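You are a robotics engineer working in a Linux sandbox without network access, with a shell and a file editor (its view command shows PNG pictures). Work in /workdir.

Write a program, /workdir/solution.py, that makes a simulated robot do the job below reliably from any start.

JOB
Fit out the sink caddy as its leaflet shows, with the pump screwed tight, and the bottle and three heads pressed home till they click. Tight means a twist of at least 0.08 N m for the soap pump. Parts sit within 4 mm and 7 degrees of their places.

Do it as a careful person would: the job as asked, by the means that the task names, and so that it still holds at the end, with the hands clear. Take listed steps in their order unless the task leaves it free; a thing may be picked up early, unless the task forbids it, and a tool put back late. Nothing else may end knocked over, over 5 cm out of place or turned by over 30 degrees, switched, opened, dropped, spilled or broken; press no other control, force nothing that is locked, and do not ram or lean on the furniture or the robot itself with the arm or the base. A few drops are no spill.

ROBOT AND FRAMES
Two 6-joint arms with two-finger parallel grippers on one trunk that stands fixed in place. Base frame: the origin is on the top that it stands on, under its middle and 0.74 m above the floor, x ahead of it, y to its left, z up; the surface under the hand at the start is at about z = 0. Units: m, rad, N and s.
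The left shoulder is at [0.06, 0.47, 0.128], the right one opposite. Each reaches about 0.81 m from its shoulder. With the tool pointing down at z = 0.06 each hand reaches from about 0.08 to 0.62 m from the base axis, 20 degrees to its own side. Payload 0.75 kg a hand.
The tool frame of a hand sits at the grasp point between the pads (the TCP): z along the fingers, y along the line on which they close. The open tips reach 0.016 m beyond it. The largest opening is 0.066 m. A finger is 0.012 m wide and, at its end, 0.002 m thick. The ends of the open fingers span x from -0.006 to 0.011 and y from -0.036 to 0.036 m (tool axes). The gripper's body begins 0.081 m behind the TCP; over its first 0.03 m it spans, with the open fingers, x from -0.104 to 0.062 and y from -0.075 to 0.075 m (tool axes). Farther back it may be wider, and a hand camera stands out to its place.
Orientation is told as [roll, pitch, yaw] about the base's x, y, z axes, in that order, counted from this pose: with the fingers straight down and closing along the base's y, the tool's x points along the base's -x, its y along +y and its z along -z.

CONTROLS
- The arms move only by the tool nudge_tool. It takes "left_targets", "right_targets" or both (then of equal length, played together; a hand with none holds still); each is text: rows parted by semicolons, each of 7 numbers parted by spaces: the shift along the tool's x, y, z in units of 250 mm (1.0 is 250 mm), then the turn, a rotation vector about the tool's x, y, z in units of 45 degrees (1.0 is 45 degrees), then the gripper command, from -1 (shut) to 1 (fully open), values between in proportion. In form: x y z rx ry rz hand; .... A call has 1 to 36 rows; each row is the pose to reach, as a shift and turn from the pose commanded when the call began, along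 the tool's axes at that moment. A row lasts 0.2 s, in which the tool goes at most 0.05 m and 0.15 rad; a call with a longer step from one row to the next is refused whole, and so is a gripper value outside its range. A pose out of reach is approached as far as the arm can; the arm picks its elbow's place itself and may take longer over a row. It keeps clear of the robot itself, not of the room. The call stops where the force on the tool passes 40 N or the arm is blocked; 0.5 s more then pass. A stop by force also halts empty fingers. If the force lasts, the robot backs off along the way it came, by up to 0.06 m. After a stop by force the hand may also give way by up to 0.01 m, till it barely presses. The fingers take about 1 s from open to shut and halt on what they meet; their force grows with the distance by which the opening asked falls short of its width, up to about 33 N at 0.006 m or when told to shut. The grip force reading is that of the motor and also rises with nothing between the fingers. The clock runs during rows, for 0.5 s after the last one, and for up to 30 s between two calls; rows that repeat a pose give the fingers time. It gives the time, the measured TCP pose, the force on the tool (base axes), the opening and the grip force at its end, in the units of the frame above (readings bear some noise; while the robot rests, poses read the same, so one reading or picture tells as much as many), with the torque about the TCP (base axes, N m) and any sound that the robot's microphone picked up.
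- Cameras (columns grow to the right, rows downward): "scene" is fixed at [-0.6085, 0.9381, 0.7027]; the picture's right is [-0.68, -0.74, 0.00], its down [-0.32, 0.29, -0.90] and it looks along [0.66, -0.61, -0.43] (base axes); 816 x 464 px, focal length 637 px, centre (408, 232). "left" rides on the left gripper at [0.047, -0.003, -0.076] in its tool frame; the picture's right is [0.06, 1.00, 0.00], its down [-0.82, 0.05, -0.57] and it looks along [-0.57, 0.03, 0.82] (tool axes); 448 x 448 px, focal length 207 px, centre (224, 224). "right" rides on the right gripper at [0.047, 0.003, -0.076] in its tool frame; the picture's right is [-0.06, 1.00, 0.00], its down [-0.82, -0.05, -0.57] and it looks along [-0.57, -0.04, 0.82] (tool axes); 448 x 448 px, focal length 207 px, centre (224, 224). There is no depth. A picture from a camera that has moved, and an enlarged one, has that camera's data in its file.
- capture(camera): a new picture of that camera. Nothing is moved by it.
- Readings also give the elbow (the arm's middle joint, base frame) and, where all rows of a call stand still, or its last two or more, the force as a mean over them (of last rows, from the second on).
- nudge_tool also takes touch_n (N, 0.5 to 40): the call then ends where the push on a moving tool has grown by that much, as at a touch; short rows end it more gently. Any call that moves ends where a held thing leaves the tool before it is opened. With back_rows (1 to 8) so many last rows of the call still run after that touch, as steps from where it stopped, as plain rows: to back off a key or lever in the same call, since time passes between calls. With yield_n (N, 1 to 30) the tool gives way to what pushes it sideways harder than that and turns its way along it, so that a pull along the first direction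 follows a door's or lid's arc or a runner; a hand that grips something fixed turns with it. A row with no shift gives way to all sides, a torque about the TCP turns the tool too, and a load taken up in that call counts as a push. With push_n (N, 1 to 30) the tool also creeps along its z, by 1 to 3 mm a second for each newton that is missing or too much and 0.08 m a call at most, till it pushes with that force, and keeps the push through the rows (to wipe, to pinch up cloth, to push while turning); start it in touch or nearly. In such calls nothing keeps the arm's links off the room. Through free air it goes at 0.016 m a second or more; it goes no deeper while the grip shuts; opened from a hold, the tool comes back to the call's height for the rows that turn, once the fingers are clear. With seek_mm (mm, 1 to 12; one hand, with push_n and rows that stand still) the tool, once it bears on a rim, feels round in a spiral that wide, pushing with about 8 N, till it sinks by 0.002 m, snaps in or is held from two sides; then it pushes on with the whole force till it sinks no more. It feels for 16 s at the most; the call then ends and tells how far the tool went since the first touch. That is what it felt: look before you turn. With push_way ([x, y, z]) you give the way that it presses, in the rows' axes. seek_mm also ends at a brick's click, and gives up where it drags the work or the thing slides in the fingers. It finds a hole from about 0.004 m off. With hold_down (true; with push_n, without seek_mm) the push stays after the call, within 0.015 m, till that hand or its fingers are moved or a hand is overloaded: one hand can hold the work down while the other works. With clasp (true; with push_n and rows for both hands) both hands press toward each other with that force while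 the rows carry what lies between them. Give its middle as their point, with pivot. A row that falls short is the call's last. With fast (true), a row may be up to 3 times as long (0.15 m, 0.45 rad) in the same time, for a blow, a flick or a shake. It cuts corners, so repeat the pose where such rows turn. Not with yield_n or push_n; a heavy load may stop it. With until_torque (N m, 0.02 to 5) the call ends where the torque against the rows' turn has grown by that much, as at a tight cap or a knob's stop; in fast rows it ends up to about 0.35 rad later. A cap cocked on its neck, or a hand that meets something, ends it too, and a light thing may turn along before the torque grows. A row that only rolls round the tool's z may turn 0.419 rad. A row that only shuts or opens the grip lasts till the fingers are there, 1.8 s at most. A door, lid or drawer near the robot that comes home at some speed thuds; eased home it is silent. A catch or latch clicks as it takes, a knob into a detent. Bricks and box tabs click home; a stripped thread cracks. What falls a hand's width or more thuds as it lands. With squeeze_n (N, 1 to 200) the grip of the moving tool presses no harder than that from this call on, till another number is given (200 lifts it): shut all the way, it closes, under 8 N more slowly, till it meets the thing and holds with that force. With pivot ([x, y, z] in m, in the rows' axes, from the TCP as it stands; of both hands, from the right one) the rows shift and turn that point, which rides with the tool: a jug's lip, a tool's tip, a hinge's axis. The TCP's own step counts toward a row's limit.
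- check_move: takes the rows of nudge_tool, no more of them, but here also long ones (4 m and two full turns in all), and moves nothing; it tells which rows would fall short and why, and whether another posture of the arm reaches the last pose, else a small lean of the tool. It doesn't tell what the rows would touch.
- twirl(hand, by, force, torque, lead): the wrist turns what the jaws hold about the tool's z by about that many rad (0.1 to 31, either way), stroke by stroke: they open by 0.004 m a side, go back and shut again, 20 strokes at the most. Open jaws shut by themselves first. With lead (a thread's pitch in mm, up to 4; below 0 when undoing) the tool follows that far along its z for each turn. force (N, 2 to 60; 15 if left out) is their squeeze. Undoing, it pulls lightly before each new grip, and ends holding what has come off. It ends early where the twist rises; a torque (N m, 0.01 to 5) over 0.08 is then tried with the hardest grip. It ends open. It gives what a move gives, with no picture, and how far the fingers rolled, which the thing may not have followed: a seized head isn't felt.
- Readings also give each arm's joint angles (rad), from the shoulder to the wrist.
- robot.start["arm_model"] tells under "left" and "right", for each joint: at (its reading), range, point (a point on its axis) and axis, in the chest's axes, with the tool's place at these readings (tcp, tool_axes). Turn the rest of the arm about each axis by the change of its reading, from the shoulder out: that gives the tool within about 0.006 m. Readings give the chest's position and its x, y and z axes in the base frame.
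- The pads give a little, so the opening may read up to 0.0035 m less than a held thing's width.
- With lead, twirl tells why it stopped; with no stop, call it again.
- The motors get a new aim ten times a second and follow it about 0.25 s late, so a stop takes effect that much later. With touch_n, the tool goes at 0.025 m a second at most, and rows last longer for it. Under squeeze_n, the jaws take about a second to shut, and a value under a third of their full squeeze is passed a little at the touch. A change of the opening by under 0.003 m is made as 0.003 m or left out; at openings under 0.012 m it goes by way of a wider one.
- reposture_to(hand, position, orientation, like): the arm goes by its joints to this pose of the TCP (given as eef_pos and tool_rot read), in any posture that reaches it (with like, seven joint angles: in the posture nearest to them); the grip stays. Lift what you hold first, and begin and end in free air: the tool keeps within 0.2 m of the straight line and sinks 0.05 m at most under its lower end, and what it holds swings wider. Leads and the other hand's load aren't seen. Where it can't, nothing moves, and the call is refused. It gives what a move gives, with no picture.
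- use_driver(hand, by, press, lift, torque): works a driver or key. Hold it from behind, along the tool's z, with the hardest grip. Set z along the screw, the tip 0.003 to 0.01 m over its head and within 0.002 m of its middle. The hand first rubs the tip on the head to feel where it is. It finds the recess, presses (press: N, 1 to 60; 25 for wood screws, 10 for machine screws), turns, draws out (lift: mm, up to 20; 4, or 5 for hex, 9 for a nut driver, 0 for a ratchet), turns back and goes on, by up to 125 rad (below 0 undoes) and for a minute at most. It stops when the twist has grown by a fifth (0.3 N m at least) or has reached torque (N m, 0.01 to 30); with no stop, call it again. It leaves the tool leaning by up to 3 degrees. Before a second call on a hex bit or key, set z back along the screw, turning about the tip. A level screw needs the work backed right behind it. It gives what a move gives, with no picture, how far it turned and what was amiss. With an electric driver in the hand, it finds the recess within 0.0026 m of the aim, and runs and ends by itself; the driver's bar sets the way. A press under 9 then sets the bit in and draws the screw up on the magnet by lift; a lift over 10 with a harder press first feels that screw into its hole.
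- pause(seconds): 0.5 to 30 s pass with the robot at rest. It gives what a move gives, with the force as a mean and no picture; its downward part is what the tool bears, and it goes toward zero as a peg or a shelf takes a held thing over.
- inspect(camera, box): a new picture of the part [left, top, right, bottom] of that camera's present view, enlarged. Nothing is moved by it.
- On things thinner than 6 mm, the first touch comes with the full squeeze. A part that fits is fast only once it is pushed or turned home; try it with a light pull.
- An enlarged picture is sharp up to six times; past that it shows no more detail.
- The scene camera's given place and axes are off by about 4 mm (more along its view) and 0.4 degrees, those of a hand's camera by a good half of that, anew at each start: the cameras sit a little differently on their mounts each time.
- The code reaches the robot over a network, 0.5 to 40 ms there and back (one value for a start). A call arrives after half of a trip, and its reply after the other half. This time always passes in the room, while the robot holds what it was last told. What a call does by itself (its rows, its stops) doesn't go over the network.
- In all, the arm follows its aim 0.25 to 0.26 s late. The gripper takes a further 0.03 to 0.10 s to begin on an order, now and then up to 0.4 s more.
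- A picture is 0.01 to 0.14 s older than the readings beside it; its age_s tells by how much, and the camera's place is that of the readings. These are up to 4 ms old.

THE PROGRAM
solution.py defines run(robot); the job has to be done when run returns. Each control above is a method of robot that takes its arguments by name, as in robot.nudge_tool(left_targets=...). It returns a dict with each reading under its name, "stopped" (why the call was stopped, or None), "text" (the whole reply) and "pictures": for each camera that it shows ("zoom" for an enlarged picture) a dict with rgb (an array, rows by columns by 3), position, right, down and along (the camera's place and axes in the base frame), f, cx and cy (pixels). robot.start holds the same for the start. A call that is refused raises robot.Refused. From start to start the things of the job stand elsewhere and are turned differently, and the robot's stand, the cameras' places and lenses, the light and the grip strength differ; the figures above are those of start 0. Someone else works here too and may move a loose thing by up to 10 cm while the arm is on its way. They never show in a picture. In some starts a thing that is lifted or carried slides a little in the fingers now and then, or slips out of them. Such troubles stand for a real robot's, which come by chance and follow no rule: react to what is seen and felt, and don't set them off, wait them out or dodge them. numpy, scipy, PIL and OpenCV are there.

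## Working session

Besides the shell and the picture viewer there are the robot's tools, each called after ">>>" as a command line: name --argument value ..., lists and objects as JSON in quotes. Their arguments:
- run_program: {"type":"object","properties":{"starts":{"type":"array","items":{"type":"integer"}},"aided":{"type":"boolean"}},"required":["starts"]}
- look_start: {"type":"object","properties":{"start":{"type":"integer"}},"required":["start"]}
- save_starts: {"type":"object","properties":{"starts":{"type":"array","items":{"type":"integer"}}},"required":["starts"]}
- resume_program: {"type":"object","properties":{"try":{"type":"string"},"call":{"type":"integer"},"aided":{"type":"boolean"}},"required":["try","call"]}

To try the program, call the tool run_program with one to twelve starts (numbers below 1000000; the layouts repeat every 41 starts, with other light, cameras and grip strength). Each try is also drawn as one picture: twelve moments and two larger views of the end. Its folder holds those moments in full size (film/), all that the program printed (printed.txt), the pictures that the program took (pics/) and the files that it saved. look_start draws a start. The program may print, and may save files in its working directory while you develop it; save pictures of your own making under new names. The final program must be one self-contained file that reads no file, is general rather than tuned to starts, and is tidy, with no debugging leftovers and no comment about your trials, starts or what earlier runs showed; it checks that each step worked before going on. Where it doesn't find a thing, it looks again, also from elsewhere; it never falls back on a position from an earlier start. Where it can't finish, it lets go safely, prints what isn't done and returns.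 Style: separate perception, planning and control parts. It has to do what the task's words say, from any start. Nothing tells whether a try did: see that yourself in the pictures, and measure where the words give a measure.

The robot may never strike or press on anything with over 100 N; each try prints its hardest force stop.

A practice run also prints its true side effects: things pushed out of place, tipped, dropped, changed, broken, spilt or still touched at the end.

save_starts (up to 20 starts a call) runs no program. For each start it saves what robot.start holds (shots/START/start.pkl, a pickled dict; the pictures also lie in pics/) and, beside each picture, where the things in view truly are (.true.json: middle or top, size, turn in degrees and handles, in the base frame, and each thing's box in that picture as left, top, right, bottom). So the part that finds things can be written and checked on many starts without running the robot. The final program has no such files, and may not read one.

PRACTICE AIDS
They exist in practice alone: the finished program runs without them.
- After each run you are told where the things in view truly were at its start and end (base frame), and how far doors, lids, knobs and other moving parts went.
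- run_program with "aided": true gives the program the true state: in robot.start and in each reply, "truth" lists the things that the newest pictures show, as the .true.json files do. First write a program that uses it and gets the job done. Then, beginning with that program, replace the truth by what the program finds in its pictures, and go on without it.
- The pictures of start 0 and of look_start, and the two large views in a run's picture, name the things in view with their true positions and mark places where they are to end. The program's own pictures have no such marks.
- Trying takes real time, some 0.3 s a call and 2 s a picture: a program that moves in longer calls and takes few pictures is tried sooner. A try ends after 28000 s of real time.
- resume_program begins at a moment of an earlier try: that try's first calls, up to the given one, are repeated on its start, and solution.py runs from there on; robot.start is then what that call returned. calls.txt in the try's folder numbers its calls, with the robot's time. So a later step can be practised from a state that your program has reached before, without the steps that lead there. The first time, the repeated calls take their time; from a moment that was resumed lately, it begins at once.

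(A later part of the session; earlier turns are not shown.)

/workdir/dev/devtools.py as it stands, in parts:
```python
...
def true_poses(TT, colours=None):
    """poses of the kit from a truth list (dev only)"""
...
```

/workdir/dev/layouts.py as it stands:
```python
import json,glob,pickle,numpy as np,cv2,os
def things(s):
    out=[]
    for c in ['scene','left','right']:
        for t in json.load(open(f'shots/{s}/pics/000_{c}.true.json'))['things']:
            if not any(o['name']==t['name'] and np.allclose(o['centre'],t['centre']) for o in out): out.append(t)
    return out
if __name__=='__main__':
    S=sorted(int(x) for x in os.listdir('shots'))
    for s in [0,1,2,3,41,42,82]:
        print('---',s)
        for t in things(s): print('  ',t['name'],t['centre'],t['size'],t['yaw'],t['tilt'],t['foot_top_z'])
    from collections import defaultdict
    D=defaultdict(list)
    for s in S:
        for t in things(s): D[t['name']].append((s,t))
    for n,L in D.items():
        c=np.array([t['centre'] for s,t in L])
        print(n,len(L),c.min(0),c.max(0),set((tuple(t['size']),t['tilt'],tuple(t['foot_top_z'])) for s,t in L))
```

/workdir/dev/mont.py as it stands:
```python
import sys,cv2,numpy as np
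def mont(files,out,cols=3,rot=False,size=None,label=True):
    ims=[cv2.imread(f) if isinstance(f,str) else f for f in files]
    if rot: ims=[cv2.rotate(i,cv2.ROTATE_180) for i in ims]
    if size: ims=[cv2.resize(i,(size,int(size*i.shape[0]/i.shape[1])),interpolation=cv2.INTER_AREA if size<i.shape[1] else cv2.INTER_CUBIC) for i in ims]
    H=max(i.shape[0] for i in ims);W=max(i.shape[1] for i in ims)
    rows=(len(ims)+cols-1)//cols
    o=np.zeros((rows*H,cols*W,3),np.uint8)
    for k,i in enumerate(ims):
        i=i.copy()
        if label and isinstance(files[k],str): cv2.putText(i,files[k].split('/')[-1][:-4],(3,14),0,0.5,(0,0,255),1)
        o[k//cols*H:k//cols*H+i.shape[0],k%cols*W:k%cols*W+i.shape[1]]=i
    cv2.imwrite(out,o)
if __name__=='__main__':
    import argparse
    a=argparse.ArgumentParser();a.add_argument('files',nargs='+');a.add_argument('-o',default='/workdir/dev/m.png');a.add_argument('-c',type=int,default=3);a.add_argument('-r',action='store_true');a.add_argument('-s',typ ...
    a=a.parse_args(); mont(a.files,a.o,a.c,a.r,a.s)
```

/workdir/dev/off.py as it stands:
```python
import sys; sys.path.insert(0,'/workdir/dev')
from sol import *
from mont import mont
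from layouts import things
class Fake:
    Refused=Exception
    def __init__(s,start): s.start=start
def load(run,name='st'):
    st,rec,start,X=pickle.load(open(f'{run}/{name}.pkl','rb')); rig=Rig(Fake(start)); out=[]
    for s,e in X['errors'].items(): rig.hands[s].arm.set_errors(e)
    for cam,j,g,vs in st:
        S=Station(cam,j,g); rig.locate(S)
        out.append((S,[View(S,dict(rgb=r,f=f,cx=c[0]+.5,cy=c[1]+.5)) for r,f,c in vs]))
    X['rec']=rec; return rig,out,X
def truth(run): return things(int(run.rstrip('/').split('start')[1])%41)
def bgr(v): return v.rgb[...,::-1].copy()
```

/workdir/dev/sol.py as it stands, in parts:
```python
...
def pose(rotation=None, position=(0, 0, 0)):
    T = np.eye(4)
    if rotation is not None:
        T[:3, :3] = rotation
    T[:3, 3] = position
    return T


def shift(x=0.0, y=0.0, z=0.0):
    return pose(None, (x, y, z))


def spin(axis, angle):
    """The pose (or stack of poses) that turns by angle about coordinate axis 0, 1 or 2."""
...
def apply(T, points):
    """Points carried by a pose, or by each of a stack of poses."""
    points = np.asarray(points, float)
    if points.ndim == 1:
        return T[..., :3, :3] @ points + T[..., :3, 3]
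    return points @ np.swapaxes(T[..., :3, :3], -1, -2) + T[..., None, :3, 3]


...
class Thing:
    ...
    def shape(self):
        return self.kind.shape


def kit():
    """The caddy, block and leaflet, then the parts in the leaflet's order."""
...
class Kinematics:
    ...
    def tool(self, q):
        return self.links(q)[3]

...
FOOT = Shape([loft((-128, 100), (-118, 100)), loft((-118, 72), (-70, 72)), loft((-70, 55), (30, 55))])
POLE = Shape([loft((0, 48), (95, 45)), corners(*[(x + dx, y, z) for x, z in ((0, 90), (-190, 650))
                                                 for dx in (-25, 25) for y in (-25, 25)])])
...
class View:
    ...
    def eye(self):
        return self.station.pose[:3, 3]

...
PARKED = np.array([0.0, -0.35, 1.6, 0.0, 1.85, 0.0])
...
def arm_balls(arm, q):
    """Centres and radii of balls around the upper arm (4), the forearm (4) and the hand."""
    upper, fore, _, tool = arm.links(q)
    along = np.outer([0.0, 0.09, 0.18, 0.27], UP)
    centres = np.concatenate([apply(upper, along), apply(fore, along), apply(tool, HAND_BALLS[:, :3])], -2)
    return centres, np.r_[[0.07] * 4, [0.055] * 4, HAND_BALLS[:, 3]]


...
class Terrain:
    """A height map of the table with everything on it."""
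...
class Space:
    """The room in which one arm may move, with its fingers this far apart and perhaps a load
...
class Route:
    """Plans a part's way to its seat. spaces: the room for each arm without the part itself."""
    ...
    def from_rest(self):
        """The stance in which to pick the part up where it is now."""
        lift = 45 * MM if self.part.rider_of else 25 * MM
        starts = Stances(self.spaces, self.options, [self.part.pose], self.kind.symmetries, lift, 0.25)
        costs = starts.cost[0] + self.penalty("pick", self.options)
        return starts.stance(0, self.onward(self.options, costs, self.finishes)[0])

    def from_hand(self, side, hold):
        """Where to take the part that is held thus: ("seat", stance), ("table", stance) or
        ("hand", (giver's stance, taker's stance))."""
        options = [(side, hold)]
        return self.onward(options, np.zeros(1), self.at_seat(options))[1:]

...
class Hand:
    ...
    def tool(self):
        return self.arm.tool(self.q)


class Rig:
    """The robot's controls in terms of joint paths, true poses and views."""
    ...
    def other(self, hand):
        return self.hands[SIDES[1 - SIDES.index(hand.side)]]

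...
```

```bash
cd /workdir; cat > dev/t20.py <<'E'
from off import *
import io,contextlib
def sim(s,verbose=False):
    start=pickle.load(open(f'shots/{s}/start.pkl','rb')); rig=Rig(Fake(start)); P=true_poses(things(s)); K=kit(); rng=np.random.default_rng(s)
    for n,T in P.items():
        if n in('pump','bottle','cup head') and rng.random()<.5: c=apply(T,K[n].shape.centre); T=shift(*c)@spin(2,np.pi)@shift(*-c)@T
        K[n].pose=T
    if 'caddy' not in P: return print(s,'no caddy')
    fx=[(POLE,np.eye(4))]+[(FOOT,h.arm.base) for h in rig.hands.values()]; out=[]; t0=time.time()
    for p in list(K.values())[3:]:
        seat=p.parent.pose@p.seat
        if p.name=='pump head': seat[:3,:3]=K['caddy'].pose[:3,:3]
        if p.pose is None: p.pose=seat; out.append('?'); continue
        if 'divider' in p.name: p.rider_of=K['block']
        terrain=Terrain(fx+[(t.shape,t.pose) for t in K.values() if t is not p and t.pose is not None])
        spaces={sd:Space(h.arm,terrain,arm_balls(rig.other(h).arm,PARKED)) for sd,h in rig.hands.items()}; txt=''
        lean=lambda st:'%s%d'%(st.side[0],np.degrees(np.arccos(min(1,-st.tool[2,2]))))+("'" if st.upward else '')+('!' if st.cost>1.3 else '')
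        try:
          with contextlib.redirect_stdout(io.StringIO()):
            R=Route(spaces,p,seat,{}); held=None
            for k in range(6):
                if held is None: st=R.from_rest(); txt+=lean(st); held=(st.side,st.hold)
                what,st=R.from_hand(*held)
                if what=='seat': txt+='>'+lean(st); break
                if what=='table': txt+='>'+lean(st)+'_'; p.pose=st.place; held=None; p.rider_of=None
                else: txt+='>'+lean(st[0])+'='+lean(st[1]); held=(st[1].side,st[1].hold)
        except Trouble as e: txt+='FAIL'
        p.pose=seat; out.append(txt)
    print(s,'%.0fs'%(time.time()-t0),' | '.join(out),flush=True)
for s in map(int,sys.argv[1:]): sim(s)
E
python3 dev/t20.py 0 5 7 15 21 24
```

```text
0 7s FAIL | FAIL | l35>l54 | FAIL | l0>l0 | r14>r14 | r0>r0 | r14>r14 | r48>r41 | l36>l53_l0>l0 | l20>l70_l14>l14 | l36>l53_l0>l0
5 9s FAIL | FAIL | l0>l0_l47>l42 | FAIL | r29>r29 | r0>r0 | r0>r0 | r0>r0 | r48>r41 | l36>l53_r14>r14 | l36>l53_r0>r0 | l36>l53_r0>r0
7 9s FAIL | FAIL | r36>r53 | FAIL | r14>r14 | r0>r0 | r0>r0 | r0>r0 | r48>r41 | l36>l53_l14>l14 | r0>r0_r48>r41_r14>r14 | l35>l54_r0>r0
15 8s FAIL | FAIL | l35>l54 | FAIL | r14>r14 | r0>r0 | r0>r0 | r0>r0 | r35>r54 | l36>l53_l0>l0 | l48>l41_l14>l14 | l36>l53_l0>l0
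21 11s FAIL | FAIL | l48>l41 | FAIL | l14>l14 | r0>r0 | r0>r0 | l0>l0 | r48'>r41 | l0>l0_l36>l53_l0>l0 | l20>l70_l14>l14 | l0>l0_l48>l41_l0>l0
24 7s FAIL | FAIL | r48'>r41 | FAIL | r0>r0 | r14>r14 | r29>r29 | r14>r14 | r48>r41 | r20>r70_r0>r0 | l36>l53_r14>r14 | l35>l54_r0>r0
```

```bash
cd /workdir; wc -l dev/src/*; cat dev/src/00_head.py dev/src/10_shapes.py
```

```text
  286 dev/src/00_head.py
   45 dev/src/10_shapes.py
  110 dev/src/15_parts.py
  126 dev/src/20_kinematics.py
  207 dev/src/30_vision.py
  112 dev/src/35_calibration.py
  165 dev/src/50_space.py
  187 dev/src/55_regrasp.py
  117 dev/src/70_control.py
   99 dev/src/80_explore.py
 1454 total
"""Fits out the sink caddy in the order of its leaflet.

Perception fits known shapes to the edges in the pictures and calibrates both arms on the caddy.
Planning chooses hands, grasps, regrasps and free paths. Control carries them out and checks them.
Poses are 4 x 4 matrices in the base frame (m, rad); shapes are given in mm.
"""
import itertools
from dataclasses import dataclass, field
from functools import cached_property, lru_cache

import cv2
import numpy as np
from scipy.optimize import least_squares
from scipy.spatial import ConvexHull

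MM = 0.001
DEG = np.pi / 180
UP = np.array([0.0, 0.0, 1.0])
SIDES = ("left", "right")


class Trouble(Exception):
    """A step did not work as planned; the caller looks again and decides what to do."""


# ======================================================================================
# Geometry
# ======================================================================================

def pose(rotation=None, position=(0, 0, 0)):
    T = np.eye(4)
    if rotation is not None:
        T[:3, :3] = rotation
    T[:3, 3] = position
    return T


def shift(x=0.0, y=0.0, z=0.0):
    return pose(None, (x, y, z))


def spin(axis, angle):
    """The pose (or stack of poses) that turns by angle about coordinate axis 0, 1 or 2."""
    angle = np.asarray(angle, float)
    T = np.zeros(angle.shape + (4, 4))
    i, j = (axis + 1) % 3, (axis + 2) % 3
    T[..., 3, 3] = T[..., axis, axis] = 1
    T[..., i, i] = T[..., j, j] = np.cos(angle)
    T[..., j, i] = np.sin(angle)
    T[..., i, j] = -np.sin(angle)
    return T


def inverse(T):
    return np.linalg.inv(T)


def apply(T, points):
    """Points carried by a pose, or by each of a stack of poses."""
    points = np.asarray(points, float)
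    if points.ndim == 1:
        return T[..., :3, :3] @ points + T[..., :3, 3]
    return points @ np.swapaxes(T[..., :3, :3], -1, -2) + T[..., None, :3, 3]


def rotation_of(vector):
    return cv2.Rodrigues(np.array(vector, float))[0]


def vector_of(rotation):
    half = 0.5 * np.array([rotation[2, 1] - rotation[1, 2], rotation[0, 2] - rotation[2, 0],
                           rotation[1, 0] - rotation[0, 1]])
    sine, cosine = length(half), (np.trace(rotation) - 1) / 2
    if cosine < -0.99:
        return cv2.Rodrigues(np.ascontiguousarray(rotation))[0].ravel()
    return half * (np.arctan2(sine, cosine) / sine if sine > 1e-9 else 1.0)


def nudged(T, twist):
    """T shifted by twist[:3] and turned about its own origin by twist[3:] (base axes)."""
    return pose(rotation_of(twist[3:]) @ T[:3, :3], T[:3, 3] + twist[:3])


def twist_between(A, B):
    return np.r_[B[:3, 3] - A[:3, 3], vector_of(B[:3, :3] @ A[:3, :3].T)]


def raised(T, height):
    return shift(z=height) @ T


def length(v):
    return np.sqrt(np.sum(np.square(v), axis=-1))


def unit(v):
    return v / np.maximum(length(v), 1e-12)[..., None]


def angle_between(a, b):
    return np.arccos(np.clip(np.sum(unit(a) * unit(b), axis=-1), -1, 1))


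DOWNWARD = spin(1, np.pi)


def ring(z, half_x, half_y=None, radius=None, count=48):
    """Corner points of a level rounded rectangle; a circle if only half_x is given."""
    half_y = half_x if half_y is None else half_y
    radius = min(half_x, half_y) if radius is None else radius
    angle = (np.arange(count) + 0.5) * 2 * np.pi / count
    c, s = np.cos(angle), np.sin(angle)
    reach = radius / np.cos(np.pi / max(count, 24))
    return np.c_[np.sign(c) * (half_x - radius) + reach * c,
                 np.sign(s) * (half_y - radius) + reach * s, np.full(count, z)]


def loft(*rings, at=np.eye(4)):
    """A convex piece through rings (the arguments of ring), as a function of the fineness."""
    return lambda count: apply(at, np.vstack([ring(*r, count=count) for r in rings]))


def rounded(low, high, half_x, half_y, corner, edge, at=np.eye(4)):
    """A box with rounded upright corners and rounded top and bottom edges."""
    rings = []
    for angle in np.arange(4) * 30 * DEG:
        inset, rise = edge * (1 - np.sin(angle)), edge * (1 - np.cos(angle))
        size = (half_x - inset, half_y - inset, max(corner - inset, 0.05))
        rings += [(low + rise, *size), (high - rise, *size)]
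    return loft(*rings, at=at)


def corners(*points):
    """A convex piece given by its corner points."""
    return lambda count: np.array(points, float)


def box(x, y, z):
    return corners(*itertools.product(x, y, z))


class Solids:
    """Convex pieces, each as the planes that bound it and a ball around it."""

    def __init__(self, planes, sizes, centres, radii):
        self.planes, self.sizes, self.centres, self.radii = planes, sizes, centres, radii

    @classmethod
    def around(cls, clouds):
        planes = [np.unique(ConvexHull(c).equations.round(6) + 0.0, axis=0) for c in clouds]
        centres = np.array([(c.min(0) + c.max(0)) / 2 for c in clouds])
        radii = np.array([length(c - m).max() for c, m in zip(clouds, centres)])
        return cls(np.vstack(planes), np.array([len(p) for p in planes]), centres, radii)

    @classmethod
    def joined(cls, groups):
        names = ("planes", "sizes", "centres", "radii")
        return cls(*(np.concatenate([getattr(g, name) for g in groups]) for name in names))

    def placed(self, T, grow=0.0):
        planes = self.planes @ inverse(T) - [0, 0, 0, grow]
        return Solids(planes, self.sizes, apply(T, self.centres), self.radii + max(2 * grow, 0))

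    def pieces(self):
        return np.split(self.planes, np.cumsum(self.sizes)[:-1])

    def distance(self, points):
        """A lower bound of each point's distance from each piece; negative inside."""
        side = points @ self.planes[:, :3].T + self.planes[:, 3]
        return np.maximum.reduceat(side, np.cumsum(self.sizes) - self.sizes, axis=-1)

    def hide(self, points, eye):
        """Which of the points cannot be seen from eye."""
        hidden = np.zeros(len(points), bool)
        rays = points - eye
        to_centre = self.centres - eye
        along = np.clip(rays @ to_centre.T / np.sum(rays * rays, 1)[:, None], 0, 1)
        near = np.sum(to_centre ** 2, 1) - along * (2 * rays @ to_centre.T) \
            + along ** 2 * np.sum(rays * rays, 1)[:, None] < self.radii ** 2
        ends = np.cumsum(self.sizes)
        for k in np.flatnonzero(near.any(0)):
            rows = np.flatnonzero(near[:, k] & ~hidden)
            planes = self.planes[ends[k] - self.sizes[k]:ends[k]]
            at_point = points[rows] @ planes[:, :3].T + planes[:, 3]
            at_eye = planes[:, :3] @ eye + planes[:, 3]
            if at_eye.max() < 0:
                continue
            cross = at_point / (at_point - at_eye + 1e-12)
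            enter = np.where(at_point > 0, np.where(at_eye > 0, 2.0, cross), 0.0).max(1)
            leave = np.where((at_point <= 0) & (at_eye > 0), cross, 1.0).min(1)
            hidden[rows] = enter < leave
        return hidden


class Shape:
    """A rigid thing: convex pieces, and closed lines (marks) on its upward faces."""

    def __init__(self, pieces, marks=()):
        self.pieces, self.marks = pieces, marks

    @cached_property
    def clouds(self):
        return [piece(16) * MM for piece in self.pieces]

    @cached_property
    def solids(self):
        return Solids.around(self.clouds)

    @cached_property
    def points(self):
        return np.vstack(self.clouds)

    @cached_property
    def centre(self):
        return (self.points.min(0) + self.points.max(0)) / 2

    @cached_property
    def radius(self):
        return length(self.points - self.centre).max()

    def skin(self, spacing):
        """Points about this far apart all over the surface, and the normals there."""
        points, normals = [], []
        for cloud in self.clouds:
            hull = ConvexHull(cloud)
            for triangle, plane in zip(cloud[hull.simplices], hull.equations):
                steps = int(length(triangle - np.roll(triangle, 1, 0)).max() / spacing * 1.5) + 1
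                i, j = np.triu_indices(steps + 1)
                points.append(np.c_[i, j - i, steps - j] / steps @ triangle)
                normals.append(np.tile(plane[:3], (len(i), 1)))
        points, normals = np.vstack(points), np.vstack(normals)
        outside = self.solids.distance(points + 0.3 * MM * normals).min(1) > 0
        points, normals = points[outside], normals[outside]
        order = np.argsort(-length(points - self.centre))
        keep = order[np.unique(np.round(points[order] / spacing), axis=0, return_index=True)[1]]
        return points[keep], normals[keep]

    @cached_property
    def edges(self):
        """Samples on all edges: point, direction, the normals of both faces, sharpness and the
        spacing up to which the sample is used. Any leading part is an even choice."""
        fine = [piece(48) * MM for piece in self.pieces]
        solids = Solids.around(fine)
        lines = []
        for k, cloud in enumerate(fine):
            hull = ConvexHull(cloud)
            normals = hull.equations[:, :3]
            face, corner = np.nonzero(hull.neighbors > np.arange(len(normals))[:, None])
            other = hull.neighbors[face, corner]
            bend = angle_between(normals[face], normals[other])
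            ends = [cloud[hull.simplices[face, (corner + i) % 3]] for i in (1, 2)]
            lines.append(np.c_[ends[0], ends[1], normals[face], normals[other], bend > 40 * DEG,
                               np.full(len(bend), k)][bend > DEG])
        for mark in self.marks:
            rest = np.tile([0, 0, 1, 0, 0, 1, 1, -1], (len(mark), 1))
            lines.append(np.c_[mark * MM, np.roll(mark, -1, 0) * MM, rest])
        lines = np.vstack(lines)
        span = length(lines[:, 3:6] - lines[:, :3])
        counts = np.ceil(span / (1.5 * MM)).astype(int)
        index = np.repeat(np.arange(len(lines)), counts)
        share = np.concatenate([(np.arange(n) + 0.5) / n for n in counts])
        lines = lines[index]
        run = lines[:, 3:6] - lines[:, :3]
        points = lines[:, :3] + share[:, None] * run
        buried = (solids.distance(points) < 0.05 * MM) & (np.arange(len(fine)) != lines[:, 13:])
        spacing = (span / counts)[index] / ((np.arange(len(index)) * 0.618034 + 0.3) % 1 + 1e-6)
        order = np.argsort(-spacing)
        order = order[~buried.any(1)[order] | (lines[order, 13] < 0)]
        return (points[order], unit(run[order]), lines[order, 6:9], lines[order, 9:12],
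                lines[order, 12] > 0, spacing[order])

    @cached_property
    def core(self):
        return self.solids.placed(np.eye(4), -0.25 * MM)

    def outline(self, T, eye, spacing):
        """Points and directions (own frame) of the edges that show from eye when it stands at T."""
        eye = apply(inverse(T), eye)
        count = np.searchsorted(-self.edges[5], -spacing)
        points, ways, first, second, sharp, _ = (a[:count] for a in self.edges)
        sight = eye - points
        front, back = np.sum(first * sight, 1) > 0, np.sum(second * sight, 1) > 0
        keep = np.flatnonzero((front != back) | (sharp & front))
        keep = keep[np.abs(np.sum(unit(sight[keep]) * ways[keep], 1)) < 0.93]
        keep = keep[~self.core.hide(points[keep], eye)]
        return points[keep], ways[keep]


# ======================================================================================
# The things of the job and the robot's own shape. A part's z is up when it is fitted.
# ======================================================================================

RIM, FLOOR, OPEN = 42 * MM, 4, 66 * MM
BOTTLE_X, SLOT_X, PAD_X, HOLE_X = -113, (-39.5, -4.5), (-57, -22, 13), (62, 118)


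def pad_well():
    """The rim of the pads' well with the notches for the dividers."""
    line = ring(42, 50, 30, 3, count=16) + [-22, 0, 0]
    notches = np.array([[x + dx, y, 42] for x in SLOT_X[::-1]
                        for dx, y in ((2.3, 30), (2.3, 35), (-2.3, 35), (-2.3, 30))])
    return np.vstack([line[:4], notches, line[4:12], notches[::-1] * [1, -1, 1], line[12:]])


def handle(top):
    return Shape([loft((0, 9.8), (2.2, 12.85), (40.4, 12.85), (56, 8.4)), loft((56, 8.4), (top - 24, 8.4)),
                  loft((top - 24, 8.4), (top - 12, 10.95)), loft((top - 12, 5.4), (top - 3, 5.4), (top, 3.5))])


CADDY = Shape([loft((0, 150, 44, 12), (42, 150, 44, 12))],
              [ring(42, 27.5, 27.5, 3, count=16) + [BOTTLE_X, 0, 0], pad_well()]
              + [ring(42, 13.5) + [x, 0, 0] for x in HOLE_X])
BLOCK = Shape([loft((0, 75, 44, 6), (24, 75, 44, 6)), loft((24, 20), (68, 20), at=shift(50))],
              [ring(68, 4.5) + [50, 0, 0]])
LEAFLET = Shape([corners(*[(x, y, z) for x in (-210, 210) for y, z in ((-96, 2), (-93, 0), (49, 265), (52, 263))]),
                 box((-210, 210), (-93, 96), (0, 2))])
DIVIDER = Shape([rounded(0, 56, 1.9, 34.4, 1.5, 1.5)])
BOTTLE = Shape([rounded(0, 81.8, 26.8, 26.8, 5, 5), loft((81.8, 11.9), (96, 11.9))], [ring(96, 9)])
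PUMP = Shape([loft((0, 1), (3, 3), (62, 3)), loft((62, 17), (82, 17)), loft((82, 8), (92, 8)),
              loft((92, 4.6), (101, 4.6), (104, 2.5))])
PUMP_HEAD = Shape([loft((0, 12.9), (20.7, 12.9)), rounded(12, 19.5, 15, 4.9, 1.2, 1.2, at=shift(24.8))])
DISH_HANDLE, CUP_HANDLE = handle(107), handle(127)
DISH_HEAD = Shape([loft((0, 15), (17, 15)), loft((17, 21), (23, 21)), loft((23, 18.8), (43, 20.2))])
CUP_HEAD = Shape([loft((0, 15), (17, 15)), loft((17, 17), (20.5, 20), (54, 20), (60, 14))])
PAD = Shape([rounded(-12.4, 12.4, 42.3, 27.6, 6.5, 6, at=shift(z=42.5) @ spin(1, np.pi / 2))])

FINGER = Shape([corners((-6, 0, 16.5), (6, 0, 16.5), (-6, 2, 16.5), (6, 2, 16.5), *[
    (x, y, z) for x, z in ((-25, -54), (27, -48), (-19, -70), (19, -70)) for y in (8, 26)])])
PALM = Shape([box((-19, 19), (-75, 75), (-95, -70)), box((-35, 25), (-20, 20), (-135, -95)),
              box((-30, 25), (-36, 36), (-200, -135)), box((38, 63), (-12, 12), (-91, -67)),
              box((-112, -35), (-23, 23), (-138, -95))])
```

```bash
cd /workdir; cat dev/src/15_parts.py dev/src/20_kinematics.py
```

```text
@dataclass(eq=False)
class Hold:
    """A way to grip a part: the tool's pose in the part's frame and the width between the pads."""
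    tool: np.ndarray
    width: float
    cost: float = 0.0

    @property
    def gap(self):
        return min(self.width + 12 * MM, OPEN)


def holds(height, back, width, leans, headings=(0,), cost=0.0):
    """Holds aimed at a point of the part's axis, leaning about the closing line by each of the
    leans (degrees) either way. back (mm) keeps the TCP short of that point."""
    return [Hold(shift(z=height * MM) @ spin(2, heading * DEG) @ spin(1, lean * DEG) @ DOWNWARD @ shift(z=-back * MM),
                 width * MM, cost)
            for heading in headings for lean in sorted({*leans, *(-a for a in leans)})]


def lying(height, side=0):
    """The rest of a part whose axis lies level at this height (mm)."""
    return shift(z=height * MM) @ spin(1, np.pi / 2) @ spin(2, side * DEG)


@dataclass(eq=False)
class Kind:
    """What is known about a sort of thing. turns: how often it looks the same in a full turn
    about its z. rests: its poses on a table; it may be set down in the first `stable` of them."""
    shape: Shape
    turns: int = 1
    rests: tuple = (np.eye(4),)
    holds: list = ()
    stable: int = 1
    reversible: bool = False
    squeeze: float = 200

    @cached_property
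    def symmetries(self):
        turned = spin(2, np.arange(self.turns) * 2 * np.pi / self.turns)
        over = shift(*self.shape.centre) @ spin(1, np.pi) @ shift(*-self.shape.centre)
        return np.concatenate([turned, turned @ over]) if self.reversible else turned


ROUND = 24
STANDING = np.eye(4)
LEANS = (0, 15, 30, 42, 54, 70, 90)


def handle_kind(shape, neck):
    return Kind(shape, ROUND, (STANDING, lying(12.85)), holds(neck, 0, 17, LEANS[:5]) + holds(neck - 6, 8, 17, LEANS[3:], cost=0.2))


KINDS = {
    "caddy": Kind(CADDY),
    "block": Kind(BLOCK),
    "leaflet": Kind(LEAFLET),
    "divider": Kind(DIVIDER, 2, (lying(1.9),),
                    holds(28, 18, 4, (0,), (90,)) + holds(28, 22, 4, (15, 30), (90,)) + holds(28, 30, 4, (42, 54), (90,))
                    + holds(28, 24, 4, (70, 90), (90,)), stable=0),
    "bottle": Kind(BOTTLE, 4, (STANDING, lying(26.8)), holds(61, 3, 54, LEANS), stable=2),
    "pump": Kind(PUMP, ROUND, (lying(17),), holds(70, 4.5, 34, LEANS)),
    "pump head": Kind(PUMP_HEAD, 1, (STANDING,), holds(14, 6, 26, LEANS[:4], (0, 25, 155, 180, 205, 335))),
    "dish handle": handle_kind(DISH_HANDLE, 73),
    "cup handle": handle_kind(CUP_HANDLE, 84),
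    "dish head": Kind(DISH_HEAD, ROUND, (STANDING, lying(21)), holds(25, 5, 42, LEANS)),
    "cup head": Kind(CUP_HEAD, ROUND, (STANDING, lying(20)), holds(38, 3, 40, LEANS), stable=2),
    "pad": Kind(PAD, 2, (STANDING, lying(12.4)), holds(68, 10, 55, LEANS), stable=2, reversible=True, squeeze=10),
}


@dataclass(eq=False)
class Thing:
    """A thing on the table. A part has a seat: its pose on its parent once fitted; entry is how far
    above the seat it first meets anything. rider_of is the thing that it now stands in or on."""
    name: str
    kind: Kind
    parent: "Thing" = None
    seat: np.ndarray = None
    entry: float = 0.0
    fastening: str = None
    pose: np.ndarray = None
    rider_of: "Thing" = None

    @property
    def shape(self):
        return self.kind.shape


def kit():
    """The caddy, block and leaflet, then the parts in the leaflet's order."""
    things = {name: Thing(name, KINDS[name]) for name in ("caddy", "block", "leaflet")}

    def add(name, kind, parent, x, z, entry, fastening=None):
        things[name] = Thing(name, KINDS[kind], things[parent], shift(x * MM, 0, z * MM), entry * MM, fastening)

    for name, x in zip(("first divider", "second divider"), SLOT_X):
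        add(name, "divider", "caddy", x, FLOOR, 42 - FLOOR)
    add("bottle", "bottle", "caddy", BOTTLE_X, FLOOR, 42 - FLOOR, "click")
    add("pump", "pump", "bottle", 0, 21, 75, "screw")
    add("pump head", "pump head", "pump", 0, 92, 12, "click")
    for name, x in zip(("dish handle", "cup handle"), HOLE_X):
        add(name, name, "caddy", x, FLOOR, 42 - FLOOR)
    add("dish head", "dish head", "dish handle", 0, 95, 12, "click")
    add("cup head", "cup head", "cup handle", 0, 115, 12, "click")
    for colour, x in zip(("blue", "yellow", "red"), PAD_X):
        add(colour + " pad", "pad", "caddy", x, FLOOR, 56)
    return things


class Kinematics:
    """One arm's geometry: a waist, two links in an upright plane and a three-axis wrist.
    base, offsets and mount hold what calibration finds; they start out as the robot tells."""

    def __init__(self, side, start):
        model = start["arm_model"][side]
        points, angles = np.array(model["point"]), model["at"]
        self.sign = np.sign(model["axis"][0][2])
        self.limits = np.delete(model["range"], 2, axis=0).T
        self.shoulder = points[1] + start["chest position"]
        upper = points[3] - points[1]
        self.upper, self.fore = length(upper), length(points[5] - points[3])
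        self.hand = length(np.array(model["tcp"]) - points[5])
        self.crook = np.arctan2(length(upper[:2]), upper[2]) - angles[1]
        self.told_base = pose(None, self.shoulder)
        self.told_mount = inverse(read_pose(start, side)) @ camera_pose(start["pictures"][side])
        self.set_errors(np.zeros(18))

    def set_errors(self, errors):
        self.errors = errors
        self.base, self.offsets = nudged(self.told_base, errors[:6]), errors[6:12]
        self.mount = nudged(self.told_mount, errors[12:])

    def chain(self, base, q):
        q, s = np.moveaxis(np.asarray(q), -1, 0), self.sign
        upper = base @ spin(2, s * q[0]) @ spin(1, q[1] + self.crook)
        fore = upper @ shift(z=self.upper) @ spin(1, q[2] - self.crook)
        wrist = fore @ shift(z=self.fore) @ spin(2, s * q[3]) @ spin(1, q[4])
        return upper, fore, wrist, wrist @ spin(2, s * q[5]) @ shift(z=self.hand)

    def links(self, q):
        """True frames of upper arm, forearm, wrist and tool at these joint readings."""
        return self.chain(self.base, q + self.offsets)

    def tool(self, q):
        return self.links(q)[3]

    def told_tool(self, q):
        """The tool's pose as the robot itself reckons it."""
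        return self.chain(self.told_base, q)[3]

    def axes(self, q):
        """The six joints' directions and a point on each."""
        upper, fore, wrist, tool = self.links(q)
        waist = self.sign * self.base[:3, 2] + np.zeros_like(tool[..., :3, 2])
        ways = [waist, upper[..., :3, 1], upper[..., :3, 1], self.sign * fore[..., :3, 2], wrist[..., :3, 1],
                self.sign * tool[..., :3, 2]]
        return np.stack(ways, -2), np.stack([T[..., :3, 3] for T in (upper, upper, fore, fore, wrist, wrist)], -2)

    def jacobian(self, q, point=None):
        ways, origins = self.axes(q)
        point = self.tool(q)[:3, 3] if point is None else point
        return np.vstack([np.cross(ways, point - origins).T, ways.T])

    def droop(self, q):
        """How far each joint sags off its command, and how far friction lets it lag either way."""
        upper, fore, _, tool = self.links(q)
        ways, origins = self.axes(q)
        masses = ((0.8, apply(upper, 0.2 * UP), 2), (0.75, apply(fore, 0.17 * UP), 3),
                  (0.9, apply(tool, [-0.012, 0, -0.12]), 6))
        torque = sum(np.sum(ways * np.cross(point[..., None, :] - origins, -9.81 * mass * UP), -1)
                     * (np.arange(6) < borne) for mass, point, borne in masses)
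        return (torque * [0, 2.5, 2.2, 13, 5, 0] * 1e-3,
                (np.abs(torque) * [0, 1.3, 1.8, 0, 0, 0] + [2.2, 3.0, 0.6, 3.5, 3.5, 3.0]) * 1e-3)

    def solve(self, T):
        """Joint readings that truly bring the tool to T (a pose or a stack), and how much room
        (rad) is left to the nearest limit or singular posture; negative if out of reach."""
        T = inverse(self.base) @ T
        wrist = T[..., :3, 3] - self.hand * T[..., :3, 2]
        heading = np.arctan2(wrist[..., 1], wrist[..., 0])
        cosine = (length(wrist) ** 2 - self.upper ** 2 - self.fore ** 2) / (2 * self.upper * self.fore)
        bend = np.arccos(np.clip(cosine, -1, 1))
        out = length(wrist[..., :2])
        lean = np.arctan2(out, wrist[..., 2]) \
            - np.arctan2(self.fore * np.sin(bend), self.upper + self.fore * np.cos(bend))
        M = spin(1, -lean - bend) @ spin(2, -heading) @ T
        s = self.sign
        q = np.stack([s * heading, lean - self.crook, bend + self.crook,
                      s * np.arctan2(M[..., 1, 2], M[..., 0, 2]), np.arccos(np.clip(M[..., 2, 2], -1, 1)),
                      s * np.arctan2(M[..., 2, 1], -M[..., 2, 0])], -1) - self.offsets
        room = np.minimum(q - self.limits[0], self.limits[1] - q).min(-1)
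        awkward = np.minimum.reduce([bend - 0.2, q[..., 4] - 0.25, 2.3 - np.abs(q[..., 3]),
                                     2.0 - np.abs(heading), 5 * (out - 0.12), lean + 0.45])
        return q, np.minimum(room, awkward)

    def joints(self, reading, side):
        """The joint readings, refined with the finer reading of the tool's pose."""
        q = np.delete(reading[side + "_joint angles"], 2)
        miss = twist_between(self.told_tool(q), read_pose(reading, side))
        weights = np.array([1e4, 1e4, 1e4, 2e3, 2e3, 2e3])
        J = self.jacobian(q) * weights[:, None]
        return q + np.linalg.solve(J.T @ J + np.eye(6) * 3e5, J.T @ (miss * weights))


def read_pose(reading, side):
    roll, pitch, yaw = reading[side + "_tool_rot"]
    return shift(*reading[side + "_eef_pos"]) @ spin(2, yaw) @ spin(1, pitch) @ spin(0, roll) @ DOWNWARD


def camera_pose(picture):
    u, _, v = np.linalg.svd(np.c_[picture["right"], picture["down"], picture["along"]])
    return pose(u @ v, picture["position"])


def finger_poses(tool, gap):
    """Frames of both fingers; the second is the mirror image of the first."""
    return tool @ shift(y=gap / 2), tool @ np.diag([1.0, -1, 1, 1]) @ shift(y=gap / 2)


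UPPER_ARM = Shape([box((-45, 30), (-35, 35), (0, 330))])
FOREARM = Shape([box((-28, 28), (-35, 35), (-30, 325))])
FOOT = Shape([loft((-128, 100), (-118, 100)), loft((-118, 72), (-70, 72)), loft((-70, 55), (30, 55))])
POLE = Shape([loft((0, 48), (95, 45)), corners(*[(x + dx, y, z) for x, z in ((0, 90), (-190, 650))
                                                 for dx in (-25, 25) for y in (-25, 25)])])


def arm_solids(kinematics, q, gap):
    """What one arm hides from the cameras."""
    upper, fore, _, tool = kinematics.links(q)
    groups = [FINGER.solids.placed(T, 0.7 * MM) for T in finger_poses(tool, gap)]
    groups += [shape.solids.placed(T, 2 * MM) for shape, T in
               ((PALM, tool), (UPPER_ARM, upper), (FOREARM, fore), (FOOT, kinematics.base))]
    return Solids.joined(groups)
```

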